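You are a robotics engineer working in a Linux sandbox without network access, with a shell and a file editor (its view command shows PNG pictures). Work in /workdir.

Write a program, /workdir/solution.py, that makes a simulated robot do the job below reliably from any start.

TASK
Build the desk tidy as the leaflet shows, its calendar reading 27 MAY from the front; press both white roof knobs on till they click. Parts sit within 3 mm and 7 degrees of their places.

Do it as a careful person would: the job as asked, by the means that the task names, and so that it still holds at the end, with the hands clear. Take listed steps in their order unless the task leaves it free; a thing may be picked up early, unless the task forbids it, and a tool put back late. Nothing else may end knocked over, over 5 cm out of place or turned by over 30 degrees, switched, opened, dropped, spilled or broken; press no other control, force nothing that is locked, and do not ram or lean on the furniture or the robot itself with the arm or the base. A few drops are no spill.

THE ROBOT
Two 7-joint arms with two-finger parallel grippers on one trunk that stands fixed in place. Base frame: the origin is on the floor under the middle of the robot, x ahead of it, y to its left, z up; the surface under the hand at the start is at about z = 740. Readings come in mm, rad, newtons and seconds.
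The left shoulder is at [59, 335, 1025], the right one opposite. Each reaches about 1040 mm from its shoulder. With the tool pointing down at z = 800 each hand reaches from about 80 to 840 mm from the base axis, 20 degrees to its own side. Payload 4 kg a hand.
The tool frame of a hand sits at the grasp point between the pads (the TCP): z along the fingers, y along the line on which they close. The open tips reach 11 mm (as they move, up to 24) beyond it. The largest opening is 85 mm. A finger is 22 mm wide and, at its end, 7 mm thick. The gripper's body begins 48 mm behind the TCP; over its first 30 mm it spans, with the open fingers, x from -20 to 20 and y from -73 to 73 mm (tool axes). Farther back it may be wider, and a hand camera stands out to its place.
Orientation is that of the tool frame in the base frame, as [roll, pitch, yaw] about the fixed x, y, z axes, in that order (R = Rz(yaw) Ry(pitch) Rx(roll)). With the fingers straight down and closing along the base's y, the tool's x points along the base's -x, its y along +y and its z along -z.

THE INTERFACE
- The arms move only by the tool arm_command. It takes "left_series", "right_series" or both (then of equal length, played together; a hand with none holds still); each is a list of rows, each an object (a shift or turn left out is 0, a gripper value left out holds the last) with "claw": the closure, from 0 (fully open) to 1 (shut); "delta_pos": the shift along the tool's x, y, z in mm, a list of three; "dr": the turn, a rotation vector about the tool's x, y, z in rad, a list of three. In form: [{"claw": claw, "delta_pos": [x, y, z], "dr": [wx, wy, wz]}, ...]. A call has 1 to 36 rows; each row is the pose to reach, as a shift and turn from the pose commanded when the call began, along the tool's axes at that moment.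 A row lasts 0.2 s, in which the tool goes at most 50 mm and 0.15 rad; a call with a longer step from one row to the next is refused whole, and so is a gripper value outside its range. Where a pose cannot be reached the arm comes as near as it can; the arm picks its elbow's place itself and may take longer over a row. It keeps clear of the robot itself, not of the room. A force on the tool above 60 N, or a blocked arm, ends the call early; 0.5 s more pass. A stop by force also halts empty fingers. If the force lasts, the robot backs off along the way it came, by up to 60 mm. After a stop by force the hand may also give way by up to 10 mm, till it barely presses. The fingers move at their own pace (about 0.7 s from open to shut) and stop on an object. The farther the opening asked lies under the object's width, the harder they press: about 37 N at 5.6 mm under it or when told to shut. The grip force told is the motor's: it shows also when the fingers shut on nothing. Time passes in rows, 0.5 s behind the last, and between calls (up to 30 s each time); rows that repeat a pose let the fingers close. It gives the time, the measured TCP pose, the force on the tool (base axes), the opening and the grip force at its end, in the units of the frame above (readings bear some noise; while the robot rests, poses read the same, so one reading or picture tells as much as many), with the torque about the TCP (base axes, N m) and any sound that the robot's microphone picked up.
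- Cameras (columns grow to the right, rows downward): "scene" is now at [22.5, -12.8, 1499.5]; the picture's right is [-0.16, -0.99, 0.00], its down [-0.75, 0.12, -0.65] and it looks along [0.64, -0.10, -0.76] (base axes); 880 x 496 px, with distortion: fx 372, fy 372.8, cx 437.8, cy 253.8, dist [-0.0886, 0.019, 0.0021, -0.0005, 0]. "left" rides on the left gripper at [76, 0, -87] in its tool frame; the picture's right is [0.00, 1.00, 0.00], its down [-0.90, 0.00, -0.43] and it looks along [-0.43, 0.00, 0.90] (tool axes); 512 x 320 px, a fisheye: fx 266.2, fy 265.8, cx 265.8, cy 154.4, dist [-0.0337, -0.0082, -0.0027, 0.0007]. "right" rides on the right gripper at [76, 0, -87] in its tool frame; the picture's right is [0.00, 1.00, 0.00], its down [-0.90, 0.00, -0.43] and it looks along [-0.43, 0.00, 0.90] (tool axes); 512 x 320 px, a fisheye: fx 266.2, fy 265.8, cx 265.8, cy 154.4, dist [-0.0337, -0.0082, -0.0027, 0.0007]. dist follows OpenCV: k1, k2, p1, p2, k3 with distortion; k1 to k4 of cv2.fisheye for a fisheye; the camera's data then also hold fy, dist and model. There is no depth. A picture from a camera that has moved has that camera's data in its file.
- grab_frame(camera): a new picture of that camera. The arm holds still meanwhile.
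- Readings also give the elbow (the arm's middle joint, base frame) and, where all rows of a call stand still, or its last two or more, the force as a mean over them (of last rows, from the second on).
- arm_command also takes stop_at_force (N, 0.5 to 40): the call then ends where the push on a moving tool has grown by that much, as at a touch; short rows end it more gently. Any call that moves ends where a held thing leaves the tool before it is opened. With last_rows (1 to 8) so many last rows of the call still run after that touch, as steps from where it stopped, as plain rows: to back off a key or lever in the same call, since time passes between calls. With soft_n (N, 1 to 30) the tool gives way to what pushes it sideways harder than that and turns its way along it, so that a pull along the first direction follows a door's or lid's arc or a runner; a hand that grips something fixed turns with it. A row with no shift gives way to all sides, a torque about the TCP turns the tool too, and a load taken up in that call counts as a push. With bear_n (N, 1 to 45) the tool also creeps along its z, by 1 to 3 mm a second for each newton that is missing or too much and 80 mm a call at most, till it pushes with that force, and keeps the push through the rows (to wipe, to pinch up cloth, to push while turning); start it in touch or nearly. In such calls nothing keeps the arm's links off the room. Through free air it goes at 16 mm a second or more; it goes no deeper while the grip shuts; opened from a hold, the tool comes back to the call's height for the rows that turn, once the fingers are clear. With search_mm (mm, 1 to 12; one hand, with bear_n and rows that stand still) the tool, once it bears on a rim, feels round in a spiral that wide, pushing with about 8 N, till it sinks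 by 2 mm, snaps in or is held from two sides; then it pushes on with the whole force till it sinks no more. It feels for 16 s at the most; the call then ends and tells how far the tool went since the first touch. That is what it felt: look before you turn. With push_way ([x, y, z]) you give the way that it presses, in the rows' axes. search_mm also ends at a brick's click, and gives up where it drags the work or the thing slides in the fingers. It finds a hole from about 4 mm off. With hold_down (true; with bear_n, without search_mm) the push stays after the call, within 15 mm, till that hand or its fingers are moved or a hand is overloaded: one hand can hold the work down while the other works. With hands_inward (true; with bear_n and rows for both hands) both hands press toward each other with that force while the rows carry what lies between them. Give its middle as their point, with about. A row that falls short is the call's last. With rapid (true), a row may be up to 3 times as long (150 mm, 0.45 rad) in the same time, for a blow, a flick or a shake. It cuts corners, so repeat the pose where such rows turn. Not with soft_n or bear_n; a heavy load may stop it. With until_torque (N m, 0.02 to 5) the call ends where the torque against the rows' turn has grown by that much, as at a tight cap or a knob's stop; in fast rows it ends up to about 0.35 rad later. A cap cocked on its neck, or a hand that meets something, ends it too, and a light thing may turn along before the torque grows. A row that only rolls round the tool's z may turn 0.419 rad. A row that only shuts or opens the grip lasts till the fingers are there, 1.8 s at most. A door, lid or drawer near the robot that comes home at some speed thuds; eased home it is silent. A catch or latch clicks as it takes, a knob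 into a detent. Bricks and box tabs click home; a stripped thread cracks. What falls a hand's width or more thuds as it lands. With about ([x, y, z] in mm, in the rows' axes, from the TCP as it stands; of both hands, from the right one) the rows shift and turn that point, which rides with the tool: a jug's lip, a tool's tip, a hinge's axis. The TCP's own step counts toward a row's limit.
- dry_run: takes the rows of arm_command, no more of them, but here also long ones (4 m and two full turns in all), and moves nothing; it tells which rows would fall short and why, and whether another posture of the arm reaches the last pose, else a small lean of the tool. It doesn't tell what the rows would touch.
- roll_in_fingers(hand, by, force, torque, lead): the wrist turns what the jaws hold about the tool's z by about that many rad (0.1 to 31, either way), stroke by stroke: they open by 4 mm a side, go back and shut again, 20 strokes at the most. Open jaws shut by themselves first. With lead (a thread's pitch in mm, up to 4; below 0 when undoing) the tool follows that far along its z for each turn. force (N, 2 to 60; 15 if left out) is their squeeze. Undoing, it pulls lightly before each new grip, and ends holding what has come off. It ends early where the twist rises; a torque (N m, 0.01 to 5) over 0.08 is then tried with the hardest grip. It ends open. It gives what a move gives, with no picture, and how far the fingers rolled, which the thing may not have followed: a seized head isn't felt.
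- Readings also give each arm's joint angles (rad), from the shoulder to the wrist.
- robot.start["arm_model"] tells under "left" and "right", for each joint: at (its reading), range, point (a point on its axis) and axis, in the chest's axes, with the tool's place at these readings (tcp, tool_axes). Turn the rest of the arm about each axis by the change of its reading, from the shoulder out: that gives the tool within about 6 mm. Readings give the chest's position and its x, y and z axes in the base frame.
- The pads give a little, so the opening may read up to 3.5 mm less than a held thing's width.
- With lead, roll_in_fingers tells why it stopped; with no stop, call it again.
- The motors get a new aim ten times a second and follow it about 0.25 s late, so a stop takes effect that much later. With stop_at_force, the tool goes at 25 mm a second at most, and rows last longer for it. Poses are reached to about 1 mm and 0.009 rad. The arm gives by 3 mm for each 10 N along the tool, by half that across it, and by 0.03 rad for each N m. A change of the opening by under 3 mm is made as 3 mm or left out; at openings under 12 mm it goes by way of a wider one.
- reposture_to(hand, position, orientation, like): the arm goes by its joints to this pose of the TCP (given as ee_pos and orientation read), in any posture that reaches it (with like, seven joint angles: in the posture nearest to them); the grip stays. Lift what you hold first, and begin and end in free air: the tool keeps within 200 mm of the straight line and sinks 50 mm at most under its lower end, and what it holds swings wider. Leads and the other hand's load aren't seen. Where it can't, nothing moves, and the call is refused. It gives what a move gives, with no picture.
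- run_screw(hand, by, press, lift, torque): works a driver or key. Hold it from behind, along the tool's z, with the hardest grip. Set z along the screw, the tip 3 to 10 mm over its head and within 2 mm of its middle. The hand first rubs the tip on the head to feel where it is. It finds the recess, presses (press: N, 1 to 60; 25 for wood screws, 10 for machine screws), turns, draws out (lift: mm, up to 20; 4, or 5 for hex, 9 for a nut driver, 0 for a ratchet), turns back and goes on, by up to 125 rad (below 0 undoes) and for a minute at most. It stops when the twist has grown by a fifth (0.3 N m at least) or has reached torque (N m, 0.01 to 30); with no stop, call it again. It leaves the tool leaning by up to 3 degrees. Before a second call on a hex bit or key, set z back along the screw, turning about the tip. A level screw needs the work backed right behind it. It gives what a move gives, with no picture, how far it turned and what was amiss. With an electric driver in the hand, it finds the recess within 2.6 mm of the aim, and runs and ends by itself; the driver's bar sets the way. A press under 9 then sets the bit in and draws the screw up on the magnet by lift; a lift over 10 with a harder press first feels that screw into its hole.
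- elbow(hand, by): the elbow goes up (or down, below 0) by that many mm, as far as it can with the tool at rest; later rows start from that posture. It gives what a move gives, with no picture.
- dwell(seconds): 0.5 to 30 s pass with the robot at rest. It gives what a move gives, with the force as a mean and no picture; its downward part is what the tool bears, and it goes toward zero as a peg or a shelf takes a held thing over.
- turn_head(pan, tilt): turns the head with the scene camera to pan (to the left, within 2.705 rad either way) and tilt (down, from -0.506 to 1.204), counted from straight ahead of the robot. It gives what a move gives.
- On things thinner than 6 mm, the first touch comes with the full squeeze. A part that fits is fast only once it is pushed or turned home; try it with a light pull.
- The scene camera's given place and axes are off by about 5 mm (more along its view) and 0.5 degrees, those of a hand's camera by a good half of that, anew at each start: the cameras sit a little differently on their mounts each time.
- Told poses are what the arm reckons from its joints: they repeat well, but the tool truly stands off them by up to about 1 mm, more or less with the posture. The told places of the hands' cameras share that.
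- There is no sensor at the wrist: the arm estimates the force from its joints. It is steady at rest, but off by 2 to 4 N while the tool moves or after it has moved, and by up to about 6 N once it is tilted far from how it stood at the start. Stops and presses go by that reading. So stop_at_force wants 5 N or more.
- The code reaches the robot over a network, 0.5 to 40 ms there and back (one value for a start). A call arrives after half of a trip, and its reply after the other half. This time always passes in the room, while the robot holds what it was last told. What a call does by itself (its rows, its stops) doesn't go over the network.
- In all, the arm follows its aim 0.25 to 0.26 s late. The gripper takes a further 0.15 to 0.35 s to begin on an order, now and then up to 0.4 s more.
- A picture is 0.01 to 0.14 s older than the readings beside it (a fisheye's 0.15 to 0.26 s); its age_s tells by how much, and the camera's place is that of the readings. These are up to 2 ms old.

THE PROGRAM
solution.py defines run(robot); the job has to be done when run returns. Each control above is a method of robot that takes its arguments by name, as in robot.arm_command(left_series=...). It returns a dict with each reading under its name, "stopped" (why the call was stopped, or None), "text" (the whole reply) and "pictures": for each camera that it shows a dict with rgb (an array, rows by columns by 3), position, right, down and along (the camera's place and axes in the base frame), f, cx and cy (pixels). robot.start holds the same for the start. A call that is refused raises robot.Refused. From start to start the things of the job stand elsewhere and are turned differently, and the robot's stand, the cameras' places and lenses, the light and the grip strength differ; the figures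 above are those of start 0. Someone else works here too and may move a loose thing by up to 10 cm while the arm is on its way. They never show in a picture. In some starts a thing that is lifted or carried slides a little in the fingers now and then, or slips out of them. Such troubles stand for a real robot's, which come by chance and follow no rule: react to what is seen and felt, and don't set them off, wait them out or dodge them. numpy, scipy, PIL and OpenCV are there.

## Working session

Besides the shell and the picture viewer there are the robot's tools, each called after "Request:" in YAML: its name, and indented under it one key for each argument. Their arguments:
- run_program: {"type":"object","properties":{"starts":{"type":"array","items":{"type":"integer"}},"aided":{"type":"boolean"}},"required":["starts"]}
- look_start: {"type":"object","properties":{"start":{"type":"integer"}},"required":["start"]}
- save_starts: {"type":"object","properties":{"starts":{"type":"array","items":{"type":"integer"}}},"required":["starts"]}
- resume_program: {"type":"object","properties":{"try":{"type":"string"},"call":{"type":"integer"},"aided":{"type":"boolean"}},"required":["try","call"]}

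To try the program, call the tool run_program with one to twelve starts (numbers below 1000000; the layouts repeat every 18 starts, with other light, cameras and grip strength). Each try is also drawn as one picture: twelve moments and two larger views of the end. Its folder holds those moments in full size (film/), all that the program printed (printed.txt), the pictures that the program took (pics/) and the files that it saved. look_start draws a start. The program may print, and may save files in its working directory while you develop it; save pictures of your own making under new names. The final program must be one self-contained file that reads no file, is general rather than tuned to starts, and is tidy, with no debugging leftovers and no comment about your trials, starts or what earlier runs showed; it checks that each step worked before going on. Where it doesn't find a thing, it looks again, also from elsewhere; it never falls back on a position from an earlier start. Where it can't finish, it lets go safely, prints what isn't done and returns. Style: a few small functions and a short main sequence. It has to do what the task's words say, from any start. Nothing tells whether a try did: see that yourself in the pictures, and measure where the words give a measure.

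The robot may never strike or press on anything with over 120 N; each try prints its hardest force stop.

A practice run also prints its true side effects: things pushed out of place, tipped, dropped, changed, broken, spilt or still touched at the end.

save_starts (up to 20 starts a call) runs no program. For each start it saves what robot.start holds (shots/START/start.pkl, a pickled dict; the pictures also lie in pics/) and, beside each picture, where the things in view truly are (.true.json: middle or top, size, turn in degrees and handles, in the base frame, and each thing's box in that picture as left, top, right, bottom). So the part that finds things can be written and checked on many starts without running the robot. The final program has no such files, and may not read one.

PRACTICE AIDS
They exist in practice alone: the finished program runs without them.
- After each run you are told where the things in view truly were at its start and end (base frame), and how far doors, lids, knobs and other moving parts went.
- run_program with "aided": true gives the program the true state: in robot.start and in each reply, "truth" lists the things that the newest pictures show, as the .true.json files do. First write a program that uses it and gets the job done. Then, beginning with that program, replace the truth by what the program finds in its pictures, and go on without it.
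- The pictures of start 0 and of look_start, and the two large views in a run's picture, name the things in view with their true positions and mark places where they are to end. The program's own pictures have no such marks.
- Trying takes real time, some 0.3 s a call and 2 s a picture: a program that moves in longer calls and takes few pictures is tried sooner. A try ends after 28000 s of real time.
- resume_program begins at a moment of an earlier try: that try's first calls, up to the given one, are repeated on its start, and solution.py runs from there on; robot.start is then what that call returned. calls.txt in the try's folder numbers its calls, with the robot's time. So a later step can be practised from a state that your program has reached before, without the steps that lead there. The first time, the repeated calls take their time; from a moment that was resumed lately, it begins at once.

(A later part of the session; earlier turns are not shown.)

View /tmp/a.png

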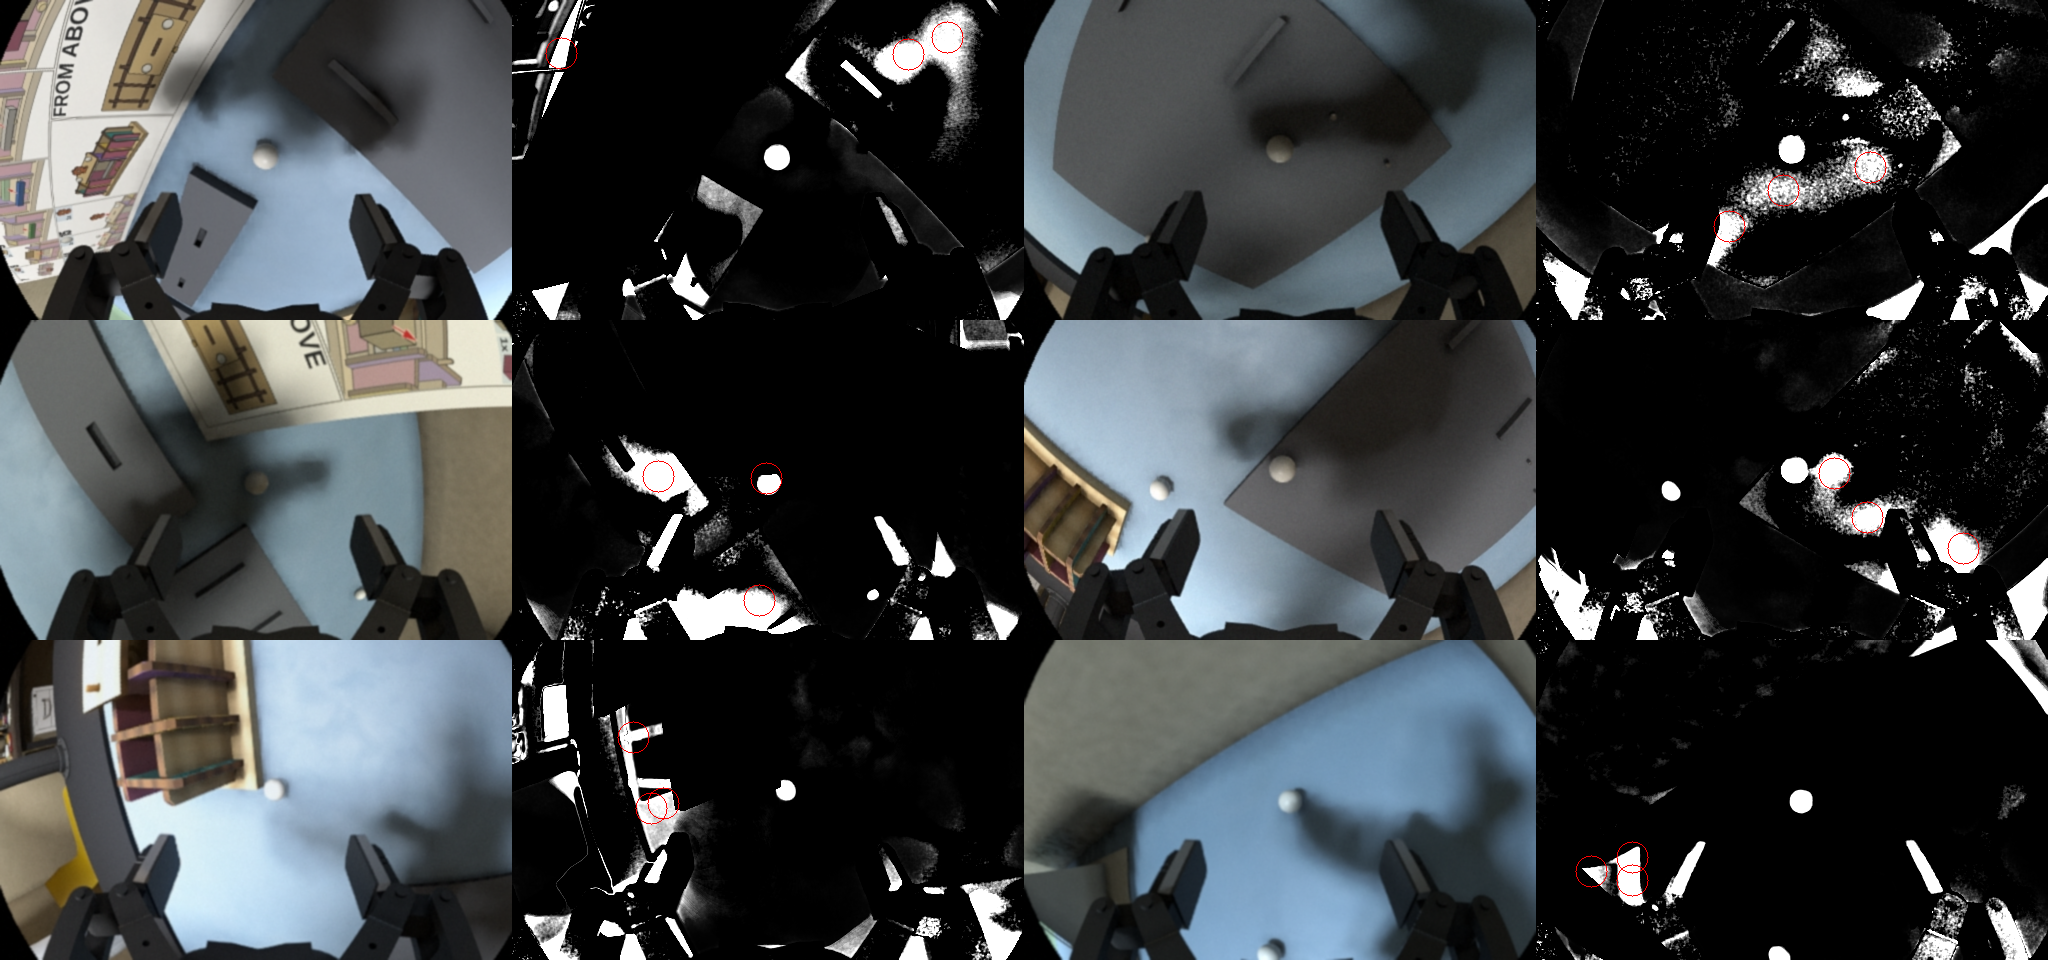

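```bash
cd /workdir/dev; wc -l src/*.py; cat src/00_head.py src/10_shape.py src/15_kit.py
```

```text
   104 src/00_head.py
   226 src/10_shape.py
    59 src/15_kit.py
   146 src/17_parts.py
   397 src/20_vision.py
   148 src/30_arm.py
   165 src/40_desk.py
   317 src/50_find.py
   196 src/60_plan.py
   459 src/70_job.py
  2217 total
"""Builds the slot-together desk tidy and sets its calendar to 27 MAY.

Every part has a model made of boxes. The head camera finds the parts roughly, the hand
cameras fit the models' edges to a fraction of a millimetre, and each part is then picked,
measured in the fingers, lowered into its place and checked there.
Lengths are in mm, angles in rad, and poses are 4 x 4 matrices in the robot's base frame.
"""
import copy
import itertools
from collections import Counter, namedtuple
from functools import cached_property, lru_cache

import cv2
import numpy as np
from scipy import ndimage
from scipy.spatial import ConvexHull, KDTree
from scipy.spatial.transform import Rotation

X, Y, Z = AXES = np.eye(3)
DEG = np.pi / 180
HANDS = ("left", "right")


def NOTE(*words):
    pass


class Trouble(Exception):
    """The job cannot go on."""


class Mishap(Trouble):
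    """A step went wrong in a way that another go may mend."""


# ---------------------------------------------------------------- poses

def unit(v):
    return np.asarray(v, float) / np.linalg.norm(v)


def pose(at=(0, 0, 0), turn=(0, 0, 0)):
    """Pose from a place and a rotation vector or matrix."""
    T = np.eye(4)
    T[:3, :3] = turn if np.ndim(turn) == 2 else Rotation.from_rotvec(turn).as_matrix()
    T[:3, 3] = at
    return T


def spin(axis, angle):
    return pose(turn=np.asarray(axis, float) * angle)


def aimed(at, z, y):
    """Pose with the given z axis and its y axis as near to y as can be."""
    z = unit(z)
    y = unit(y - z * np.dot(y, z))
    return pose(at, np.c_[np.cross(y, z), y, z])


def inv(T):
    return pose(-T[:3, :3].T @ T[:3, 3], T[:3, :3].T)


def put(T, points):
    return np.asarray(points, float) @ T[:3, :3].T + T[:3, 3]


def twist(T):
    """Shift and rotation vector of a pose."""
    return np.r_[T[:3, 3], Rotation.from_matrix(T[:3, :3]).as_rotvec()]


def apart(A, B):
    """Distance and angle between two poses."""
    d = twist(inv(A) @ B)
    return np.linalg.norm(d[:3]), np.linalg.norm(d[3:])


def misfit(A, B):
    """About how far the ends of a part move from one pose to another."""
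    return np.dot(apart(A, B), [1, 70])


def between(A, B, count):
    """So many even steps from pose A, the last one being B."""
    d = twist(inv(A) @ B)
    return [A @ pose(d[:3] * k / count, d[3:] * k / count) for k in range(1, count + 1)]


def raised(T, by):
    return pose(Z * by) @ T


def turned(T, angle, about=(0, 0, 0)):
    """The pose turned about the upright through one of its own points."""
    at = put(T, about)
    return pose(at, Z * angle) @ pose(-at) @ T


def heading(T):
    return np.arctan2(T[1, 0], T[0, 0])


# ---------------------------------------------------------------- shapes

CUBE_WAYS = sorted((pose(turn=R.round()) for R in Rotation.create_group("O").as_matrix()), key=lambda S: -np.trace(S))
SIGHTS = Rotation.from_euler("ZY", np.c_[np.arange(160) * 2.4, np.arccos(np.linspace(-1, 1, 160))]).apply(Z)


def depth_in(boxes, points):
    """How deep each point lies in the deepest of the boxes (below 0: how far outside)."""
    p = points[..., None, :]
    return np.minimum(p - boxes[:, 0::2], boxes[:, 1::2] - p).min(-1).max(-1)


def ticks(lo, hi, step, rim=0.0):
    rim = min(rim, (hi - lo) / 4)
    n = max(2, round((hi - lo - 2 * rim) / step))
    return lo + rim + (np.arange(n) + 0.5) * (hi - lo - 2 * rim) / n


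def box_lines(box, step, rim=None):
    """The twelve edges of a box, each as (points, axis); without a rim the points reach the corners."""
    span = np.reshape(box, (3, 2))
    for k in range(3):
        i, j, (lo, hi) = (k + 1) % 3, (k + 2) % 3, span[k]
        t = np.linspace(lo, hi, int((hi - lo) / step) + 2) if rim is None else ticks(lo, hi, step, rim)
        for u, v in itertools.product(span[i], span[j]):
            yield u * AXES[i] + v * AXES[j] + t[:, None] * AXES[k], k


def ring(centre, axis, radius, count=12):
    """Points on a circle with the directions there, as (n, 6)."""
    a = np.linspace(0, 2 * np.pi, count, endpoint=False)[:, None]
    u, v, _ = aimed(centre, axis, [0.3, 0.5, 0.1])[:3, :3].T
    return np.c_[centre + radius * (u * np.cos(a) + v * np.sin(a)), v * np.cos(a) - u * np.sin(a)]


class Shape:
    """Boxes (x0, x1, y0, y1, z0, z1, colour) less cuts, with points on their edges and faces.

    Blunt boxes stand for round things: they hide and block, and their edges are given as curves.
    Faces narrower than rim show the plywood and not the box's colour.
    """

    def __init__(self, boxes, cuts=(), blunt=(), curves=(), step=3.0, rim=7.0):
        self.colours = [b[6] for b in [*boxes, *blunt]]
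        self.boxes = np.array([b[:6] for b in [*boxes, *blunt]], float)
        self.sharp, self.cuts = self.boxes[:len(boxes)], np.array(cuts, float).reshape(-1, 6)
        self.curves, self.step, self.rim = curves, step, rim
        self.lo, self.hi = self.boxes[:, 0::2].min(0), self.boxes[:, 1::2].max(0)
        self.middle, self.size = (self.lo + self.hi) / 2, self.hi - self.lo
        self.corners = np.array(list(itertools.product(*zip(self.lo, self.hi))))
        self.box_corners = np.array([c for box in self.boxes for c in itertools.product(*box.reshape(3, 2))])

    def holds(self, points):
        inside = depth_in(self.boxes, points) > 0
        return inside & (depth_in(self.cuts, points) < 0) if len(self.cuts) else inside

    @cached_property
    def frame(self):
        """Points all along the boxes' edges, for clearances."""
        steps = np.clip((self.boxes[:, 1::2] - self.boxes[:, 0::2]).min(1) / 3, 4, 40)
        return np.vstack([p for box, step in zip(self.boxes, steps) for p, _ in box_lines(box, step)])

    @cached_property
    def edges(self):
        """Points on the sharp edges with the directions there, as (n, 6)."""
        rims = [np.clip(cut.reshape(3, 2), box[0::2, None], box[1::2, None]) for cut in self.cuts for box in self.sharp]
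        found = [np.zeros((0, 6)), *self.curves]
        for box in [*self.sharp, *(r for r in rims if np.ptp(r, axis=1).all())]:
            for p, k in box_lines(box, self.step, 1.5):
                a, b = 0.1 * AXES[k - 1], 0.1 * AXES[k - 2]
                p = p[self.holds(p[:, None] + [a + b, a - b, b - a, -a - b]).sum(1) % 2 == 1]
                found.append(np.c_[p, np.tile(AXES[k], (len(p), 1))])
        return np.unique(np.vstack(found).round(3), axis=0)

    def outline(self, eye):
        return self.edges

    @cached_property
    def faces(self):
        """Points on the broad faces with their normals, as (n, 6), and their colours."""
        found, colours = [], []
        for (box, colour), k, side in itertools.product(zip(self.boxes, self.colours), range(3), (0, 1)):
            span, normal = box.reshape(3, 2), AXES[k] * (2 * side - 1)
            p = np.array(list(itertools.product(*([span[k, side]] if i == k else ticks(*span[i], 2 * self.step, 1)
                                                  for i in range(3)))))
            broad = colour is not None and np.delete(np.ptp(span, axis=1), k).min() > self.rim
            p = p[self.holds(p - 0.1 * normal) & ~self.holds(p + 0.1 * normal) & broad]
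            found.append(np.c_[p, np.tile(normal, (len(p), 1))])
            colours += [colour] * len(p)
        return np.vstack(found), np.array(colours)

    @cached_property
    def aspects(self):
        """For each of the SIGHTS: points over the faces that show, their colours, their area, and points on edges."""
        def spread(weights):
            return np.searchsorted(np.cumsum(weights), np.arange(1, 65) * 0.618034 % 1 * np.sum(weights))

        (faces, colours), body, found = self.faces, Body(self, np.eye(4)), []
        for eye in 1000 * SIGHTS:
            areas, edges = np.maximum(faces[:, 3:] @ eye, 0) * ~body.hides(faces[:, :3], eye), self.outline(eye)
            found.append((faces[spread(areas), :3], np.searchsorted(np.unique(colours), colours[spread(areas)]),
                          areas.sum(), edges[spread(~body.hides(edges[:, :3], eye))]))
        points, colours, areas, edges = map(np.array, zip(*found))
        return points, colours, areas / areas.mean(), edges

    @cached_property
    def flips(self):
        """The turns that lay the shape's bulk nearly on itself: those that its details tell apart, and the rest."""
        spans, found = self.boxes.reshape(-1, 3, 2), ([], [])
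        volumes = np.ptp(spans, axis=2).prod(1)
        bulk = spans[volumes > 0.35 * volumes.max()]
        size, centre = np.ptp(bulk, axis=(0, 2)), (bulk.min((0, 2)) + bulk.max((0, 2))) / 2
        for S in CUBE_WAYS[1:] if len(self.sharp) else ():
            if np.abs(np.abs(S[:3, :3]) @ size - size).max() < 10:
                S = pose(centre) @ S @ pose(-centre)
                gaps = KDTree(self.edges[:, :3]).query(put(S, self.edges[:, :3]))[0]
                found[int(gaps.max() < 1.5 and len(set(self.colours)) == 1)].append(S)
        return found

    @cached_property
    def rests(self):
        """The poses in which the shape lies firmly on the plane z = 0 with its middle over the origin."""
        hull, found = ConvexHull(self.frame), []
        mass = np.average(self.boxes.reshape(-1, 3, 2).mean(2), 0, np.ptp(self.boxes.reshape(-1, 3, 2), axis=2).prod(1))
        for plane in np.unique(hull.equations.round(6), axis=0):
            T = pose(-Z * plane[3]) @ inv(aimed([0, 0, 0], -plane[:3], Y if abs(plane[1]) < 0.9 else Z))
            T = raised(T, -put(T, self.frame)[:, 2].min())
            points, centre = put(T, self.frame), put(T, mass)
            foot = ConvexHull(points[points[:, 2] < 0.05, :2], qhull_options="QJ").equations
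            if (foot @ [*centre[:2], 1]).max() < -0.2 * centre[2]:
                found.append(pose(-put(T, self.middle) * [1, 1, 0]) @ T)
        return sorted(found, key=lambda T: -T[2, 2])


class Ball(Shape):
    """A ball round the origin, whose outline depends on where it is seen from."""

    def __init__(self, radius, foot, colour):
        r = radius * 0.55
        super().__init__([], blunt=[(-r, r, -r, r, -r, r, colour)], step=1.5)
        self.radius, self.lo[2] = radius, -foot
        self.corners = np.array(list(itertools.product((-radius, radius), (-radius, radius), (-foot, radius))))
        self.size, self.rests = np.ptp(self.corners, axis=0), [pose(Z * foot)]

    def outline(self, eye):
        k = (self.radius / np.linalg.norm(eye)) ** 2
        return ring(k * eye, eye, self.radius * np.sqrt(1 - k), 40)


class Body:
    """A shape at a pose. With a parent, it moves with that body."""

    def __init__(self, shape, local=None, parent=None):
        self.shape, self.local, self.parent = shape, local, parent

    @property
    def T(self):
        return self.parent.T @ self.local if self.parent else self.local

    @T.setter
    def T(self, T):
        self.local = inv(self.parent.T) @ T if self.parent else T

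    @property
    def middle(self):
        return put(self.T, self.shape.middle)

    def is_near(self, point, distance):
        return depth_in(self.shape.boxes, put(inv(self.T), point)) > -distance

    def hides(self, points, eye):
        """Which points this body hides from the eye."""
        back = inv(self.T)
        p = put(back, points)
        d = put(back, eye) - p
        d[np.abs(d) < 1e-9] = 1e-9
        a = (self.shape.boxes[:, 0::2] + 0.05 - p[:, None]) / d[:, None]
        b = (self.shape.boxes[:, 1::2] - 0.05 - p[:, None]) / d[:, None]
        enter, leave = np.minimum(a, b).max(-1), np.maximum(a, b).min(-1)
        return ((enter < leave) & (leave > 0) & (enter < 1)).any(1)

    def exposure(self, eyes, others):
        """How much of this body's faces shows from each eye, as a share of the most that does."""
        faces = self.shape.faces[0][::1 + len(self.shape.faces[0]) // 200]
        points, normals = put(self.T, faces[:, :3]), faces[:, 3:] @ self.T[:3, :3].T
        near = [self, *(other for other in others if self.clearance([other], 150) < 150)]
        areas = np.array([np.maximum(normals @ unit(eye - self.middle), 0)
                          @ ~np.any([body.hides(points, eye) for body in near], axis=0) for eye in eyes])
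        return areas / max(areas.max(), 1e-9)

    def clearance(self, others, enough=25.0):
        """The least distance to the other bodies, up to enough; below 0 they overlap."""
        least, back = enough, inv(self.T)
        for other in others:
            T = back @ other.T
            corners = put(T, other.shape.corners)
            if np.maximum(corners.min(0) - self.shape.hi, self.shape.lo - corners.max(0)).max() < least:
                for shape, p in (self.shape, put(T, other.shape.frame)), (other.shape, put(inv(T), self.shape.frame)):
                    p = p[((p > shape.lo - least) & (p < shape.hi + least)).all(1)]
                    least = min(least, -depth_in(shape.boxes, p).max(initial=-least))
        return least


def both(box):
    """A box and its mirror image in x."""
    return [box, (-box[1], -box[0], *box[2:])]


def tip_reach(width):
    """How far the finger tips stand beyond the TCP at an opening."""
    return 24.3 - 57.15 * (1 - np.cos(np.arcsin((width / 2 - 5.5) / 57.15)))


@lru_cache
def gripper(width, grown=0):
    """The fingers with their links, the hand, the cameras and the wrist, in the tool frame."""
    w, tip = width / 2, tip_reach(width)
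    finger = [(11, w, w + 7, tip - 37, tip), (11, w, w + 14.5, tip - 43, tip - 7),
              (15, w, w + 27, tip - 52, tip - 44), (20, min(w, 8), min(w + 45, 73), -80, tip - 52)]
    boxes = [(-x - grown, x + grown, *sorted((s * y0, s * (y1 + grown))), z0, z1 + grown, None)
             for x, y0, y1, z0, z1 in finger for s in (-1, 1)]
    hand = [(-20, 20, -40, 40, -80, -48, None), (-46, 46, -50, 50, -355, -80, None),
            (50, 100, -22, 22, -115, -68, None), (0, 90, -50, 50, -205, -140, None)]
    return Shape([], blunt=boxes + hand[:2 if grown else 4])


# ---------------------------------------------------------------- the kit
# A part's frame lies as in the finished tidy: x to the right seen from the front, y to the back, z up.

def gap(u):
    return u - 3.25, u + 3.25


def tall_wall(side):
    """The ledge is on the face that looks to the middle of the tidy."""
    ledge = (*sorted((-3 * side, -8.5 * side)), -38, 21.5, 0, 26, "wood")
    return Shape([(-3, 3, -38, 38, 0, 84, "purple"), (-3, 3, -15, 9, -8, 0, "purple"), ledge],
                 [(-4, 4, *gap(-25), 45, 85), (-4, 4, *gap(25), -1, 35)], [(-2.3, 2.3, -11.3, -6.7, 84, 100, "wood")])


def flower():
    hearts = [put(spin(Y, k * np.pi / 3), 10 * Z) + 24 * Z for k in range(6)]
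    petals = np.vstack([ring(heart, Y, 6.7, 18) for heart in hearts])
    outer = (np.linalg.norm(petals[:, None, :3] - hearts, axis=2).min(1) > 6.6) & (petals[:, 2] > 12.5)
    face = np.vstack([petals[outer & (np.linalg.norm(petals[:, :3] - 24 * Z, axis=1) > 10)], ring(24 * Z, Y, 5.3)])
    return Shape([(-13, 13, -3, 3, 0, 7.5, "orange"), (-9, 9, -3, 3, -6, 0, "orange")], (),
                 [(-6, 6, -3, 3, 7.5, 37, "orange"), (-15.2, 15.2, -3, 3, 16, 32, "orange")],
                 [face + [0, y, 0, 0, 0, 0] for y in (-3, 3)])


def bar(colour):
    return Shape([(-36, 36, -6, 6, -6, 6, colour)])


def cube(colour):
    return Shape([(-18, 18, -18, 18, -18, 18, colour)])


BASE = Shape([(-130, 130, -46, 46, -13, 0, "wood")],
             [*both((*gap(40.5), -16.3, 8.2, -9, 1)), *both((*gap(108.5), -16.3, 8.2, -9, 1)),
              *both((42.3, 72.8, *gap(24), -9, 1))])
BACK_WALL = Shape([(-123.5, 123.5, -3, 3, 0, 70, "wood"), *both((42.5, 72.5, -3, 3, -8, 0, "wood"))],
                  [c for x, z in ((40.5, 35), (74.5, 52), (108.5, 35)) for c in both((*gap(x), -4, 4, z, 71))])
END_WALL = Shape([(-3, 3, -38, 38, 0, 70, "teal"), (-3, 3, -15, 9, -8, 0, "teal")],
                 [(-4, 4, *gap(-25), 45, 71), (-4, 4, *gap(25), -1, 35)])
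DIVIDER = Shape([(-3, 3, -38, 38, 0, 70, "yellow")], [(-4, 4, *gap(y), -1, 52) for y in (-25, 25)])
FRONT_PANEL = Shape([(-43, 43, -3, 3, 45, 70, "pink"), (-36.7, 43, -3, 3, 0, 45, "pink")],
                    [(*gap(28), -4, 4, -1, 45), (*gap(-6), -4, 4, 52, 71)])
DRAWER = Shape([(-31.5, 31.5, -28.5, -24.6, 0, 24, "pink"), (-31.5, 31.5, 25, 28.5, 0, 24, "wood"),
                *both((28, 31.5, -24.6, 25, 0, 24, "wood")), (-28, 28, -24.6, 25, 0, 3.8, "wood")],
               blunt=[(-6, 6, -39.5, -28.5, 6, 18, None)], rim=0)
SHELF = Shape([(-37, 37, -29.5, 29.5, 0, 6, "wood"), (-25, 25, 8.5, 14.4, 6, 34, "wood")])
ROOF = Shape([(-52, 52, -29, 29, 0, 6, "wood")], [(-9.2, 9.2, *gap(0), -1, 7)],
             curves=[ring([x, 0, z], Z, 2.7, 8) for x in (-40.5, 40.5) for z in (0, 6)])
KNOB = Ball(8.35, 7.3, "white")

TABLE_TOP = 740.0
TABLE = Shape([(-400, 400, -605, 605, -25, 0, "table")], step=25)
WALLS = Shape([(400, 900, -1100, 1100, -100, 1200, None), (-900, 900, -1100, -605, -100, 1200, None)])
LEAFLET = Shape([(0, 2, -215, 215, 0, 308, "paper")], step=12)
MAT = Shape([(-131, 131, -135, 135, 0, 6, "dark")], step=8)
STAND = Shape([(-126, 126, -28, 28, -12, 0, "dark")], step=8)
RACK = Shape([(-136, 136, -126, 48, -12, 0, "dark")], step=8)
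```

```bash
cd /workdir/dev; cat src/17_parts.py
```

```text
# Printed marks as bitmaps: digits of 16 x 24 dots a mm apart, words of 48 x 12 dots 2/3 mm apart.
MARKS = {
    "0": "01800ff01ff83ffc7c3c781e781ef81ef81ef81ef81ff81ff81ff81ff81ff81ef81ef81e783e7c3c3ffc3ff80ff003c0",
    "1": "01c007e00fe03fe07fe073e001e001e001e001e001e001e001e001e001e001e003e003e003f03ffe7fff7fff7fff7fff",
    "2": "000007f01ffc3ffe7c3e781e301f001e001e003e007e00fc01f803f007e00fc01f803f007e00ff00ffffffffffffffff",
    "3": "03c01ff83ffc7ffe7c3e781e001e001e003e00fc03f803f803fc007e003f001f301f781ff83f7fff7ffe3ffc1ff80000",
    "4": "00000078007c00fc01fc03fc03fc077c0e3c0e3c1c3c3c3c783c703cf03cf87effffffffffff00fe007e003e003e003c",
    "6": "00000ff01ff83ffc7c3c781c7800f000f000f3f0fff8fffcfc3ef81ef81ef01ff01ff81e781e7c3e3ffc1ffc0ff00180",
    "7": "ffffffffffffffff001f003e003c007c00f800f001f001e003e003c007c007c007800f800f800f800f800f800f800f80",
    "8": "07e01ff83ffc7c3e781e781e781e781e3c3c3ffc0ff00ff03ffc7c3e781ef81ff81ff81ff81f781e7c3e3ffc1ff807e0",
    "MAY": "00000020000001e1c070030001e3e0ff9f8003fff1ff3f8003fffffe3f0003fffffe3f00"
           "03fffffe3e0003ffffff3c0001ffffff3c0001ffff9e3c0001ff7f0c3c00001c0e000800",
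    "JUNE": "07800ce0c7fc07cc1cf0effc03dc1cf8ef1801dc1cf8ef0001dc1cfcef0001dc1cffeffc"
            "01dc1cffeffc01dc1ce7ef00018c1ce7ef003f8f38e3ef803f87f8c3effe1e03e001c7fc",
    "JULY": "00c003c0081001ff07e01c3801ff07f01ef001ff87f00ff001ff87f007e001ff87f007c0"
            "01ff87f803c001ff8ff803c007fffffe03c00ff7fffe07c00fe3fffe07c00fc1f8f86180"}


def printed(text, depth, normal, up=Z):
    """A printed face: its pose on the part and its marks at two dots a mm."""
    rows, scale = (24, 2) if len(text) == 1 else (12, 4 / 3)
    dots = np.unpackbits(np.frombuffer(bytes.fromhex(MARKS[text]), np.uint8)).reshape(rows, -1)
    marks = np.pad(cv2.resize(dots.astype(np.float32), None, fx=scale, fy=scale), 3)
    return aimed(depth * normal, normal, up), cv2.GaussianBlur(marks, (0, 0), 1)


Grip = namedtuple("Grip", "T width cost")


def grips(at, across, width, tilts=(0, 15, 30, 42), up=Z, play=11.0, cost=0.0):
    """Grips in a part's frame that close along across and reach down to at, leaning by each tilt either way."""
    found = []
    for tilt in sorted({side * t * DEG for t in tilts for side in (1, -1)}):
        back, rise = put(spin(across, tilt), up), 11 * np.sin(tilt)
        tips = at + abs(rise) * up - np.clip(rise, -play, play) * np.cross(across, up)
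        found += [Grip(aimed(tips + back * tip_reach(width), -back, flip * across), width, cost + tilt ** 2)
                  for flip in (1, -1)]
    return found


@lru_cache
def spare_grips(shape):
    """Grips across a shape from each of its six sides: in the middle and near the ends, deep and less deep."""
    solid = Shape([(*box, None) for box, colour in zip(shape.boxes, shape.colours) if colour])
    found = []
    for up, across in itertools.product([*AXES, *-AXES], AXES):
        if abs(up @ across) > 0.5:
            continue
        side = np.cross(across, up)
        s, a, h = (solid.frame @ np.c_[side, across, up]).T
        end = np.ptp(s) / 2 - 12
        for off in (0, -end, end) if end > 15 else (0,):
            at = (s.min() + s.max()) / 2 + off
            near, deepest = abs(s - at) < 11, h.min() + 1.5
            for height in {max(h[near].max() - depth, deepest) for depth in (17, 33 * (len(shape.boxes) > 1) or 17)}:
                span = a[near & (h > height + 1)]
                if np.ptp(span) < 80:
                    tips = side * at + up * height + across * (span.min() + span.max()) / 2
                    found += grips(tips, across, np.ptp(span), (0, 20, 35, 45, 55), up, max(end + 4 - abs(off), 3),
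                                   0.5 + abs(off) / 30 + np.ptp(span) / 80)
    return found


ONE_WAY = [np.eye(4)]
TWO_WAYS = [np.eye(4), spin(Z, np.pi)]
BAR_WAYS = [S for S in CUBE_WAYS if S[0, 0]]


class Part(Body):
    """A piece of the kit, and how it goes into the tidy.

    place is its pose there, same lists the turns of it that are as good, and holds the grips to set it with.
    way lists the poses, from its place, that it is led through; at the last one it is let go. With a push,
    it is then pushed home at that height. It is lined up with the part named in on, or else with the base.
    """

    def __init__(self, name, shape, place, holds, same=ONE_WAY, way=ONE_WAY, push=None, on=None, prints=()):
        super().__init__(shape)
        self.name, self.place, self.same, self.way, self.push, self.on = name, place, same, way, push, on
        self.holds = [hold._replace(T=S @ hold.T) for S in (same if len(same) > 2 else ONE_WAY) for hold in holds]
        self.prints, self.home, self.seat, self.lost_at, self.tried = prints, None, None, None, Counter()

    @property
    def grips(self):
        return self.holds + (spare_grips(self.shape) if len(self.shape.sharp) else [])

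    @property
    def placed(self):
        return self.seat is not None

    @property
    def racked(self):
        return self.is_racked(self.T)

    def is_racked(self, T):
        """Whether it would stand, at this pose, in the holder that it came in."""
        return self.home is not None and misfit(T, self.home) < 30


def rolled(x, z, angle, edge):
    """A shift, and a roll about the bottom edge at x = edge that lifts the other one."""
    return pose([x + edge, 0, z], Y * angle * DEG * np.sign(edge)) @ pose(-X * edge)


def kit():
    """The parts in the order of the leaflet."""
    sides = {"left": -1, "right": 1}
    cube_hold = grips(Z * 2, Y, 36, (0, 15))
    return [
        Part("back wall", BACK_WALL, pose(24 * Y), [g for x in (0, -57, 57) for g in grips([x, 0, 54], Y, 6, (0, 15, 30, 40, 50), cost=abs(x) / 30)],
             TWO_WAYS),
        *(Part(f"{n} tall wall", tall_wall(s), pose([40.5 * s, -1, 0]), grips(64 * Z, X, 6)) for n, s in sides.items()),
        *(Part(f"{n} end wall", END_WALL, pose([108.5 * s, -1, 0]), grips(52 * Z, X, 6)) for n, s in sides.items()),
        *(Part(f"{n} front panel", FRONT_PANEL, pose([80.5 * s, -26, 0], Z * np.pi * (s < 0)),
               grips([-6, 0, 52], Y, 6, (0, 15)) + grips([-6, 0, 58], Y, 6, (0, 15, 30), cost=1)) for n, s in sides.items()),
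        *(Part(f"{n} divider", DIVIDER, pose([74.5 * s, -1, 0]),
               grips(53 * Z, X, 6) + grips(58 * Z, X, 6, cost=1), TWO_WAYS) for n, s in sides.items()),
        Part("drawer", DRAWER, pose(-8.5 * Y), grips([0, -17.5, 4], X, 63, (15, 25, 35), play=0), push=1.5,
             way=[pose(-28 * Y) @ W for W in (rolled(2, 28, 7, -31.5), rolled(2, 22, 7, -31.5), rolled(-0.8, 22, 7, -31.5),
                                              pose([-0.8, 0, 22]), pose([0, 0, 15]), pose())]),
        Part("shelf", SHELF, pose([0, -9, 26]), grips([0, 11.45, 19], Y, 5.9, (0,)),
             way=[pose([0, -6, 0])], push=1.5),
        Part("green bar", bar("green"), pose([0, -6.5, 38]), grips(Z * -4, Y, 12, (0, 15)), BAR_WAYS, [pose(-21 * Y)], 5.5, "shelf"),
        Part("blue bar", bar("blue"), pose([0, -18.5, 38]), grips(Z * -0.3, Y, 12, (0, 15)), BAR_WAYS, [pose(-12.5 * Y)], 5.5, "shelf"),
        Part("white bar", bar("white"), pose([0, -30.5, 38]), grips(Z * 1.5, Y, 12, (0,)), way=[pose([0, -1.2, 5])],
             push=5.5, on="shelf", prints=[printed("MAY", 6, -Y), printed("JUNE", 6, Z, Y), printed("JULY", 6, Y)]),
        Part("pink cube", cube("pink"), pose([-18.5, -19, 62]), cube_hold, on="shelf", way=[pose([4, -1, 50]), pose([4, -1, 4]), pose([-0.3, -1, 4]), pose([-0.3, -1, 0])],
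             prints=[printed("2", 18, -Y), printed("0", 18, Z, Y), printed("1", 18, -X), printed("3", 18, X),
                     printed("4", 18, Y)]),
        Part("cream cube", cube("cream"), pose([18.5, -19, 62]), cube_hold, on="shelf", way=[pose([0, -1, 0])],
             prints=[printed("7", 18, -Y), printed("6", 18, Z, Y), printed("0", 18, -X), printed("1", 18, X),
                     printed("2", 18, Y), printed("8", 18, -Z, -Y)]),
        Part("roof", ROOF, pose([0, -10, 84]), grips(Z * -4, Y, 58, (0, 15, 30)) + grips(Z * 1.5, Y, 58, (0, 15), cost=1.5),
             TWO_WAYS),
        *(Part(f"{n} knob", KNOB, pose([40.5 * s, -10, 97.3]), grips(-5.8 * Z, Y, 16.7, (0, 15, 30, 42, 50, 55)),
               [spin(Z, a * DEG) for a in range(0, 360, 30)], on="roof") for n, s in sides.items()),
        Part("flower", flower(), pose([0, -10, 90]), grips(20 * Z, Y, 6), TWO_WAYS, on="roof")]


# How the flat parts come packed in their rack.
RACKED = {"left end wall": pose([-110, 0, 0]), "left divider": pose([-66, 0, -8]), "left tall wall": pose([-22, 0, 0]),
          "right end wall": pose([22, 0, 0]), "right divider": pose([66, 0, -8]), "right tall wall": pose([110, 0, 0]),
          "left front panel": pose([-79.2, -92, -8], Z * np.pi), "right front panel": pose([20.9, -92, -8]),
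          "flower": pose([105, -92, 0])}
```

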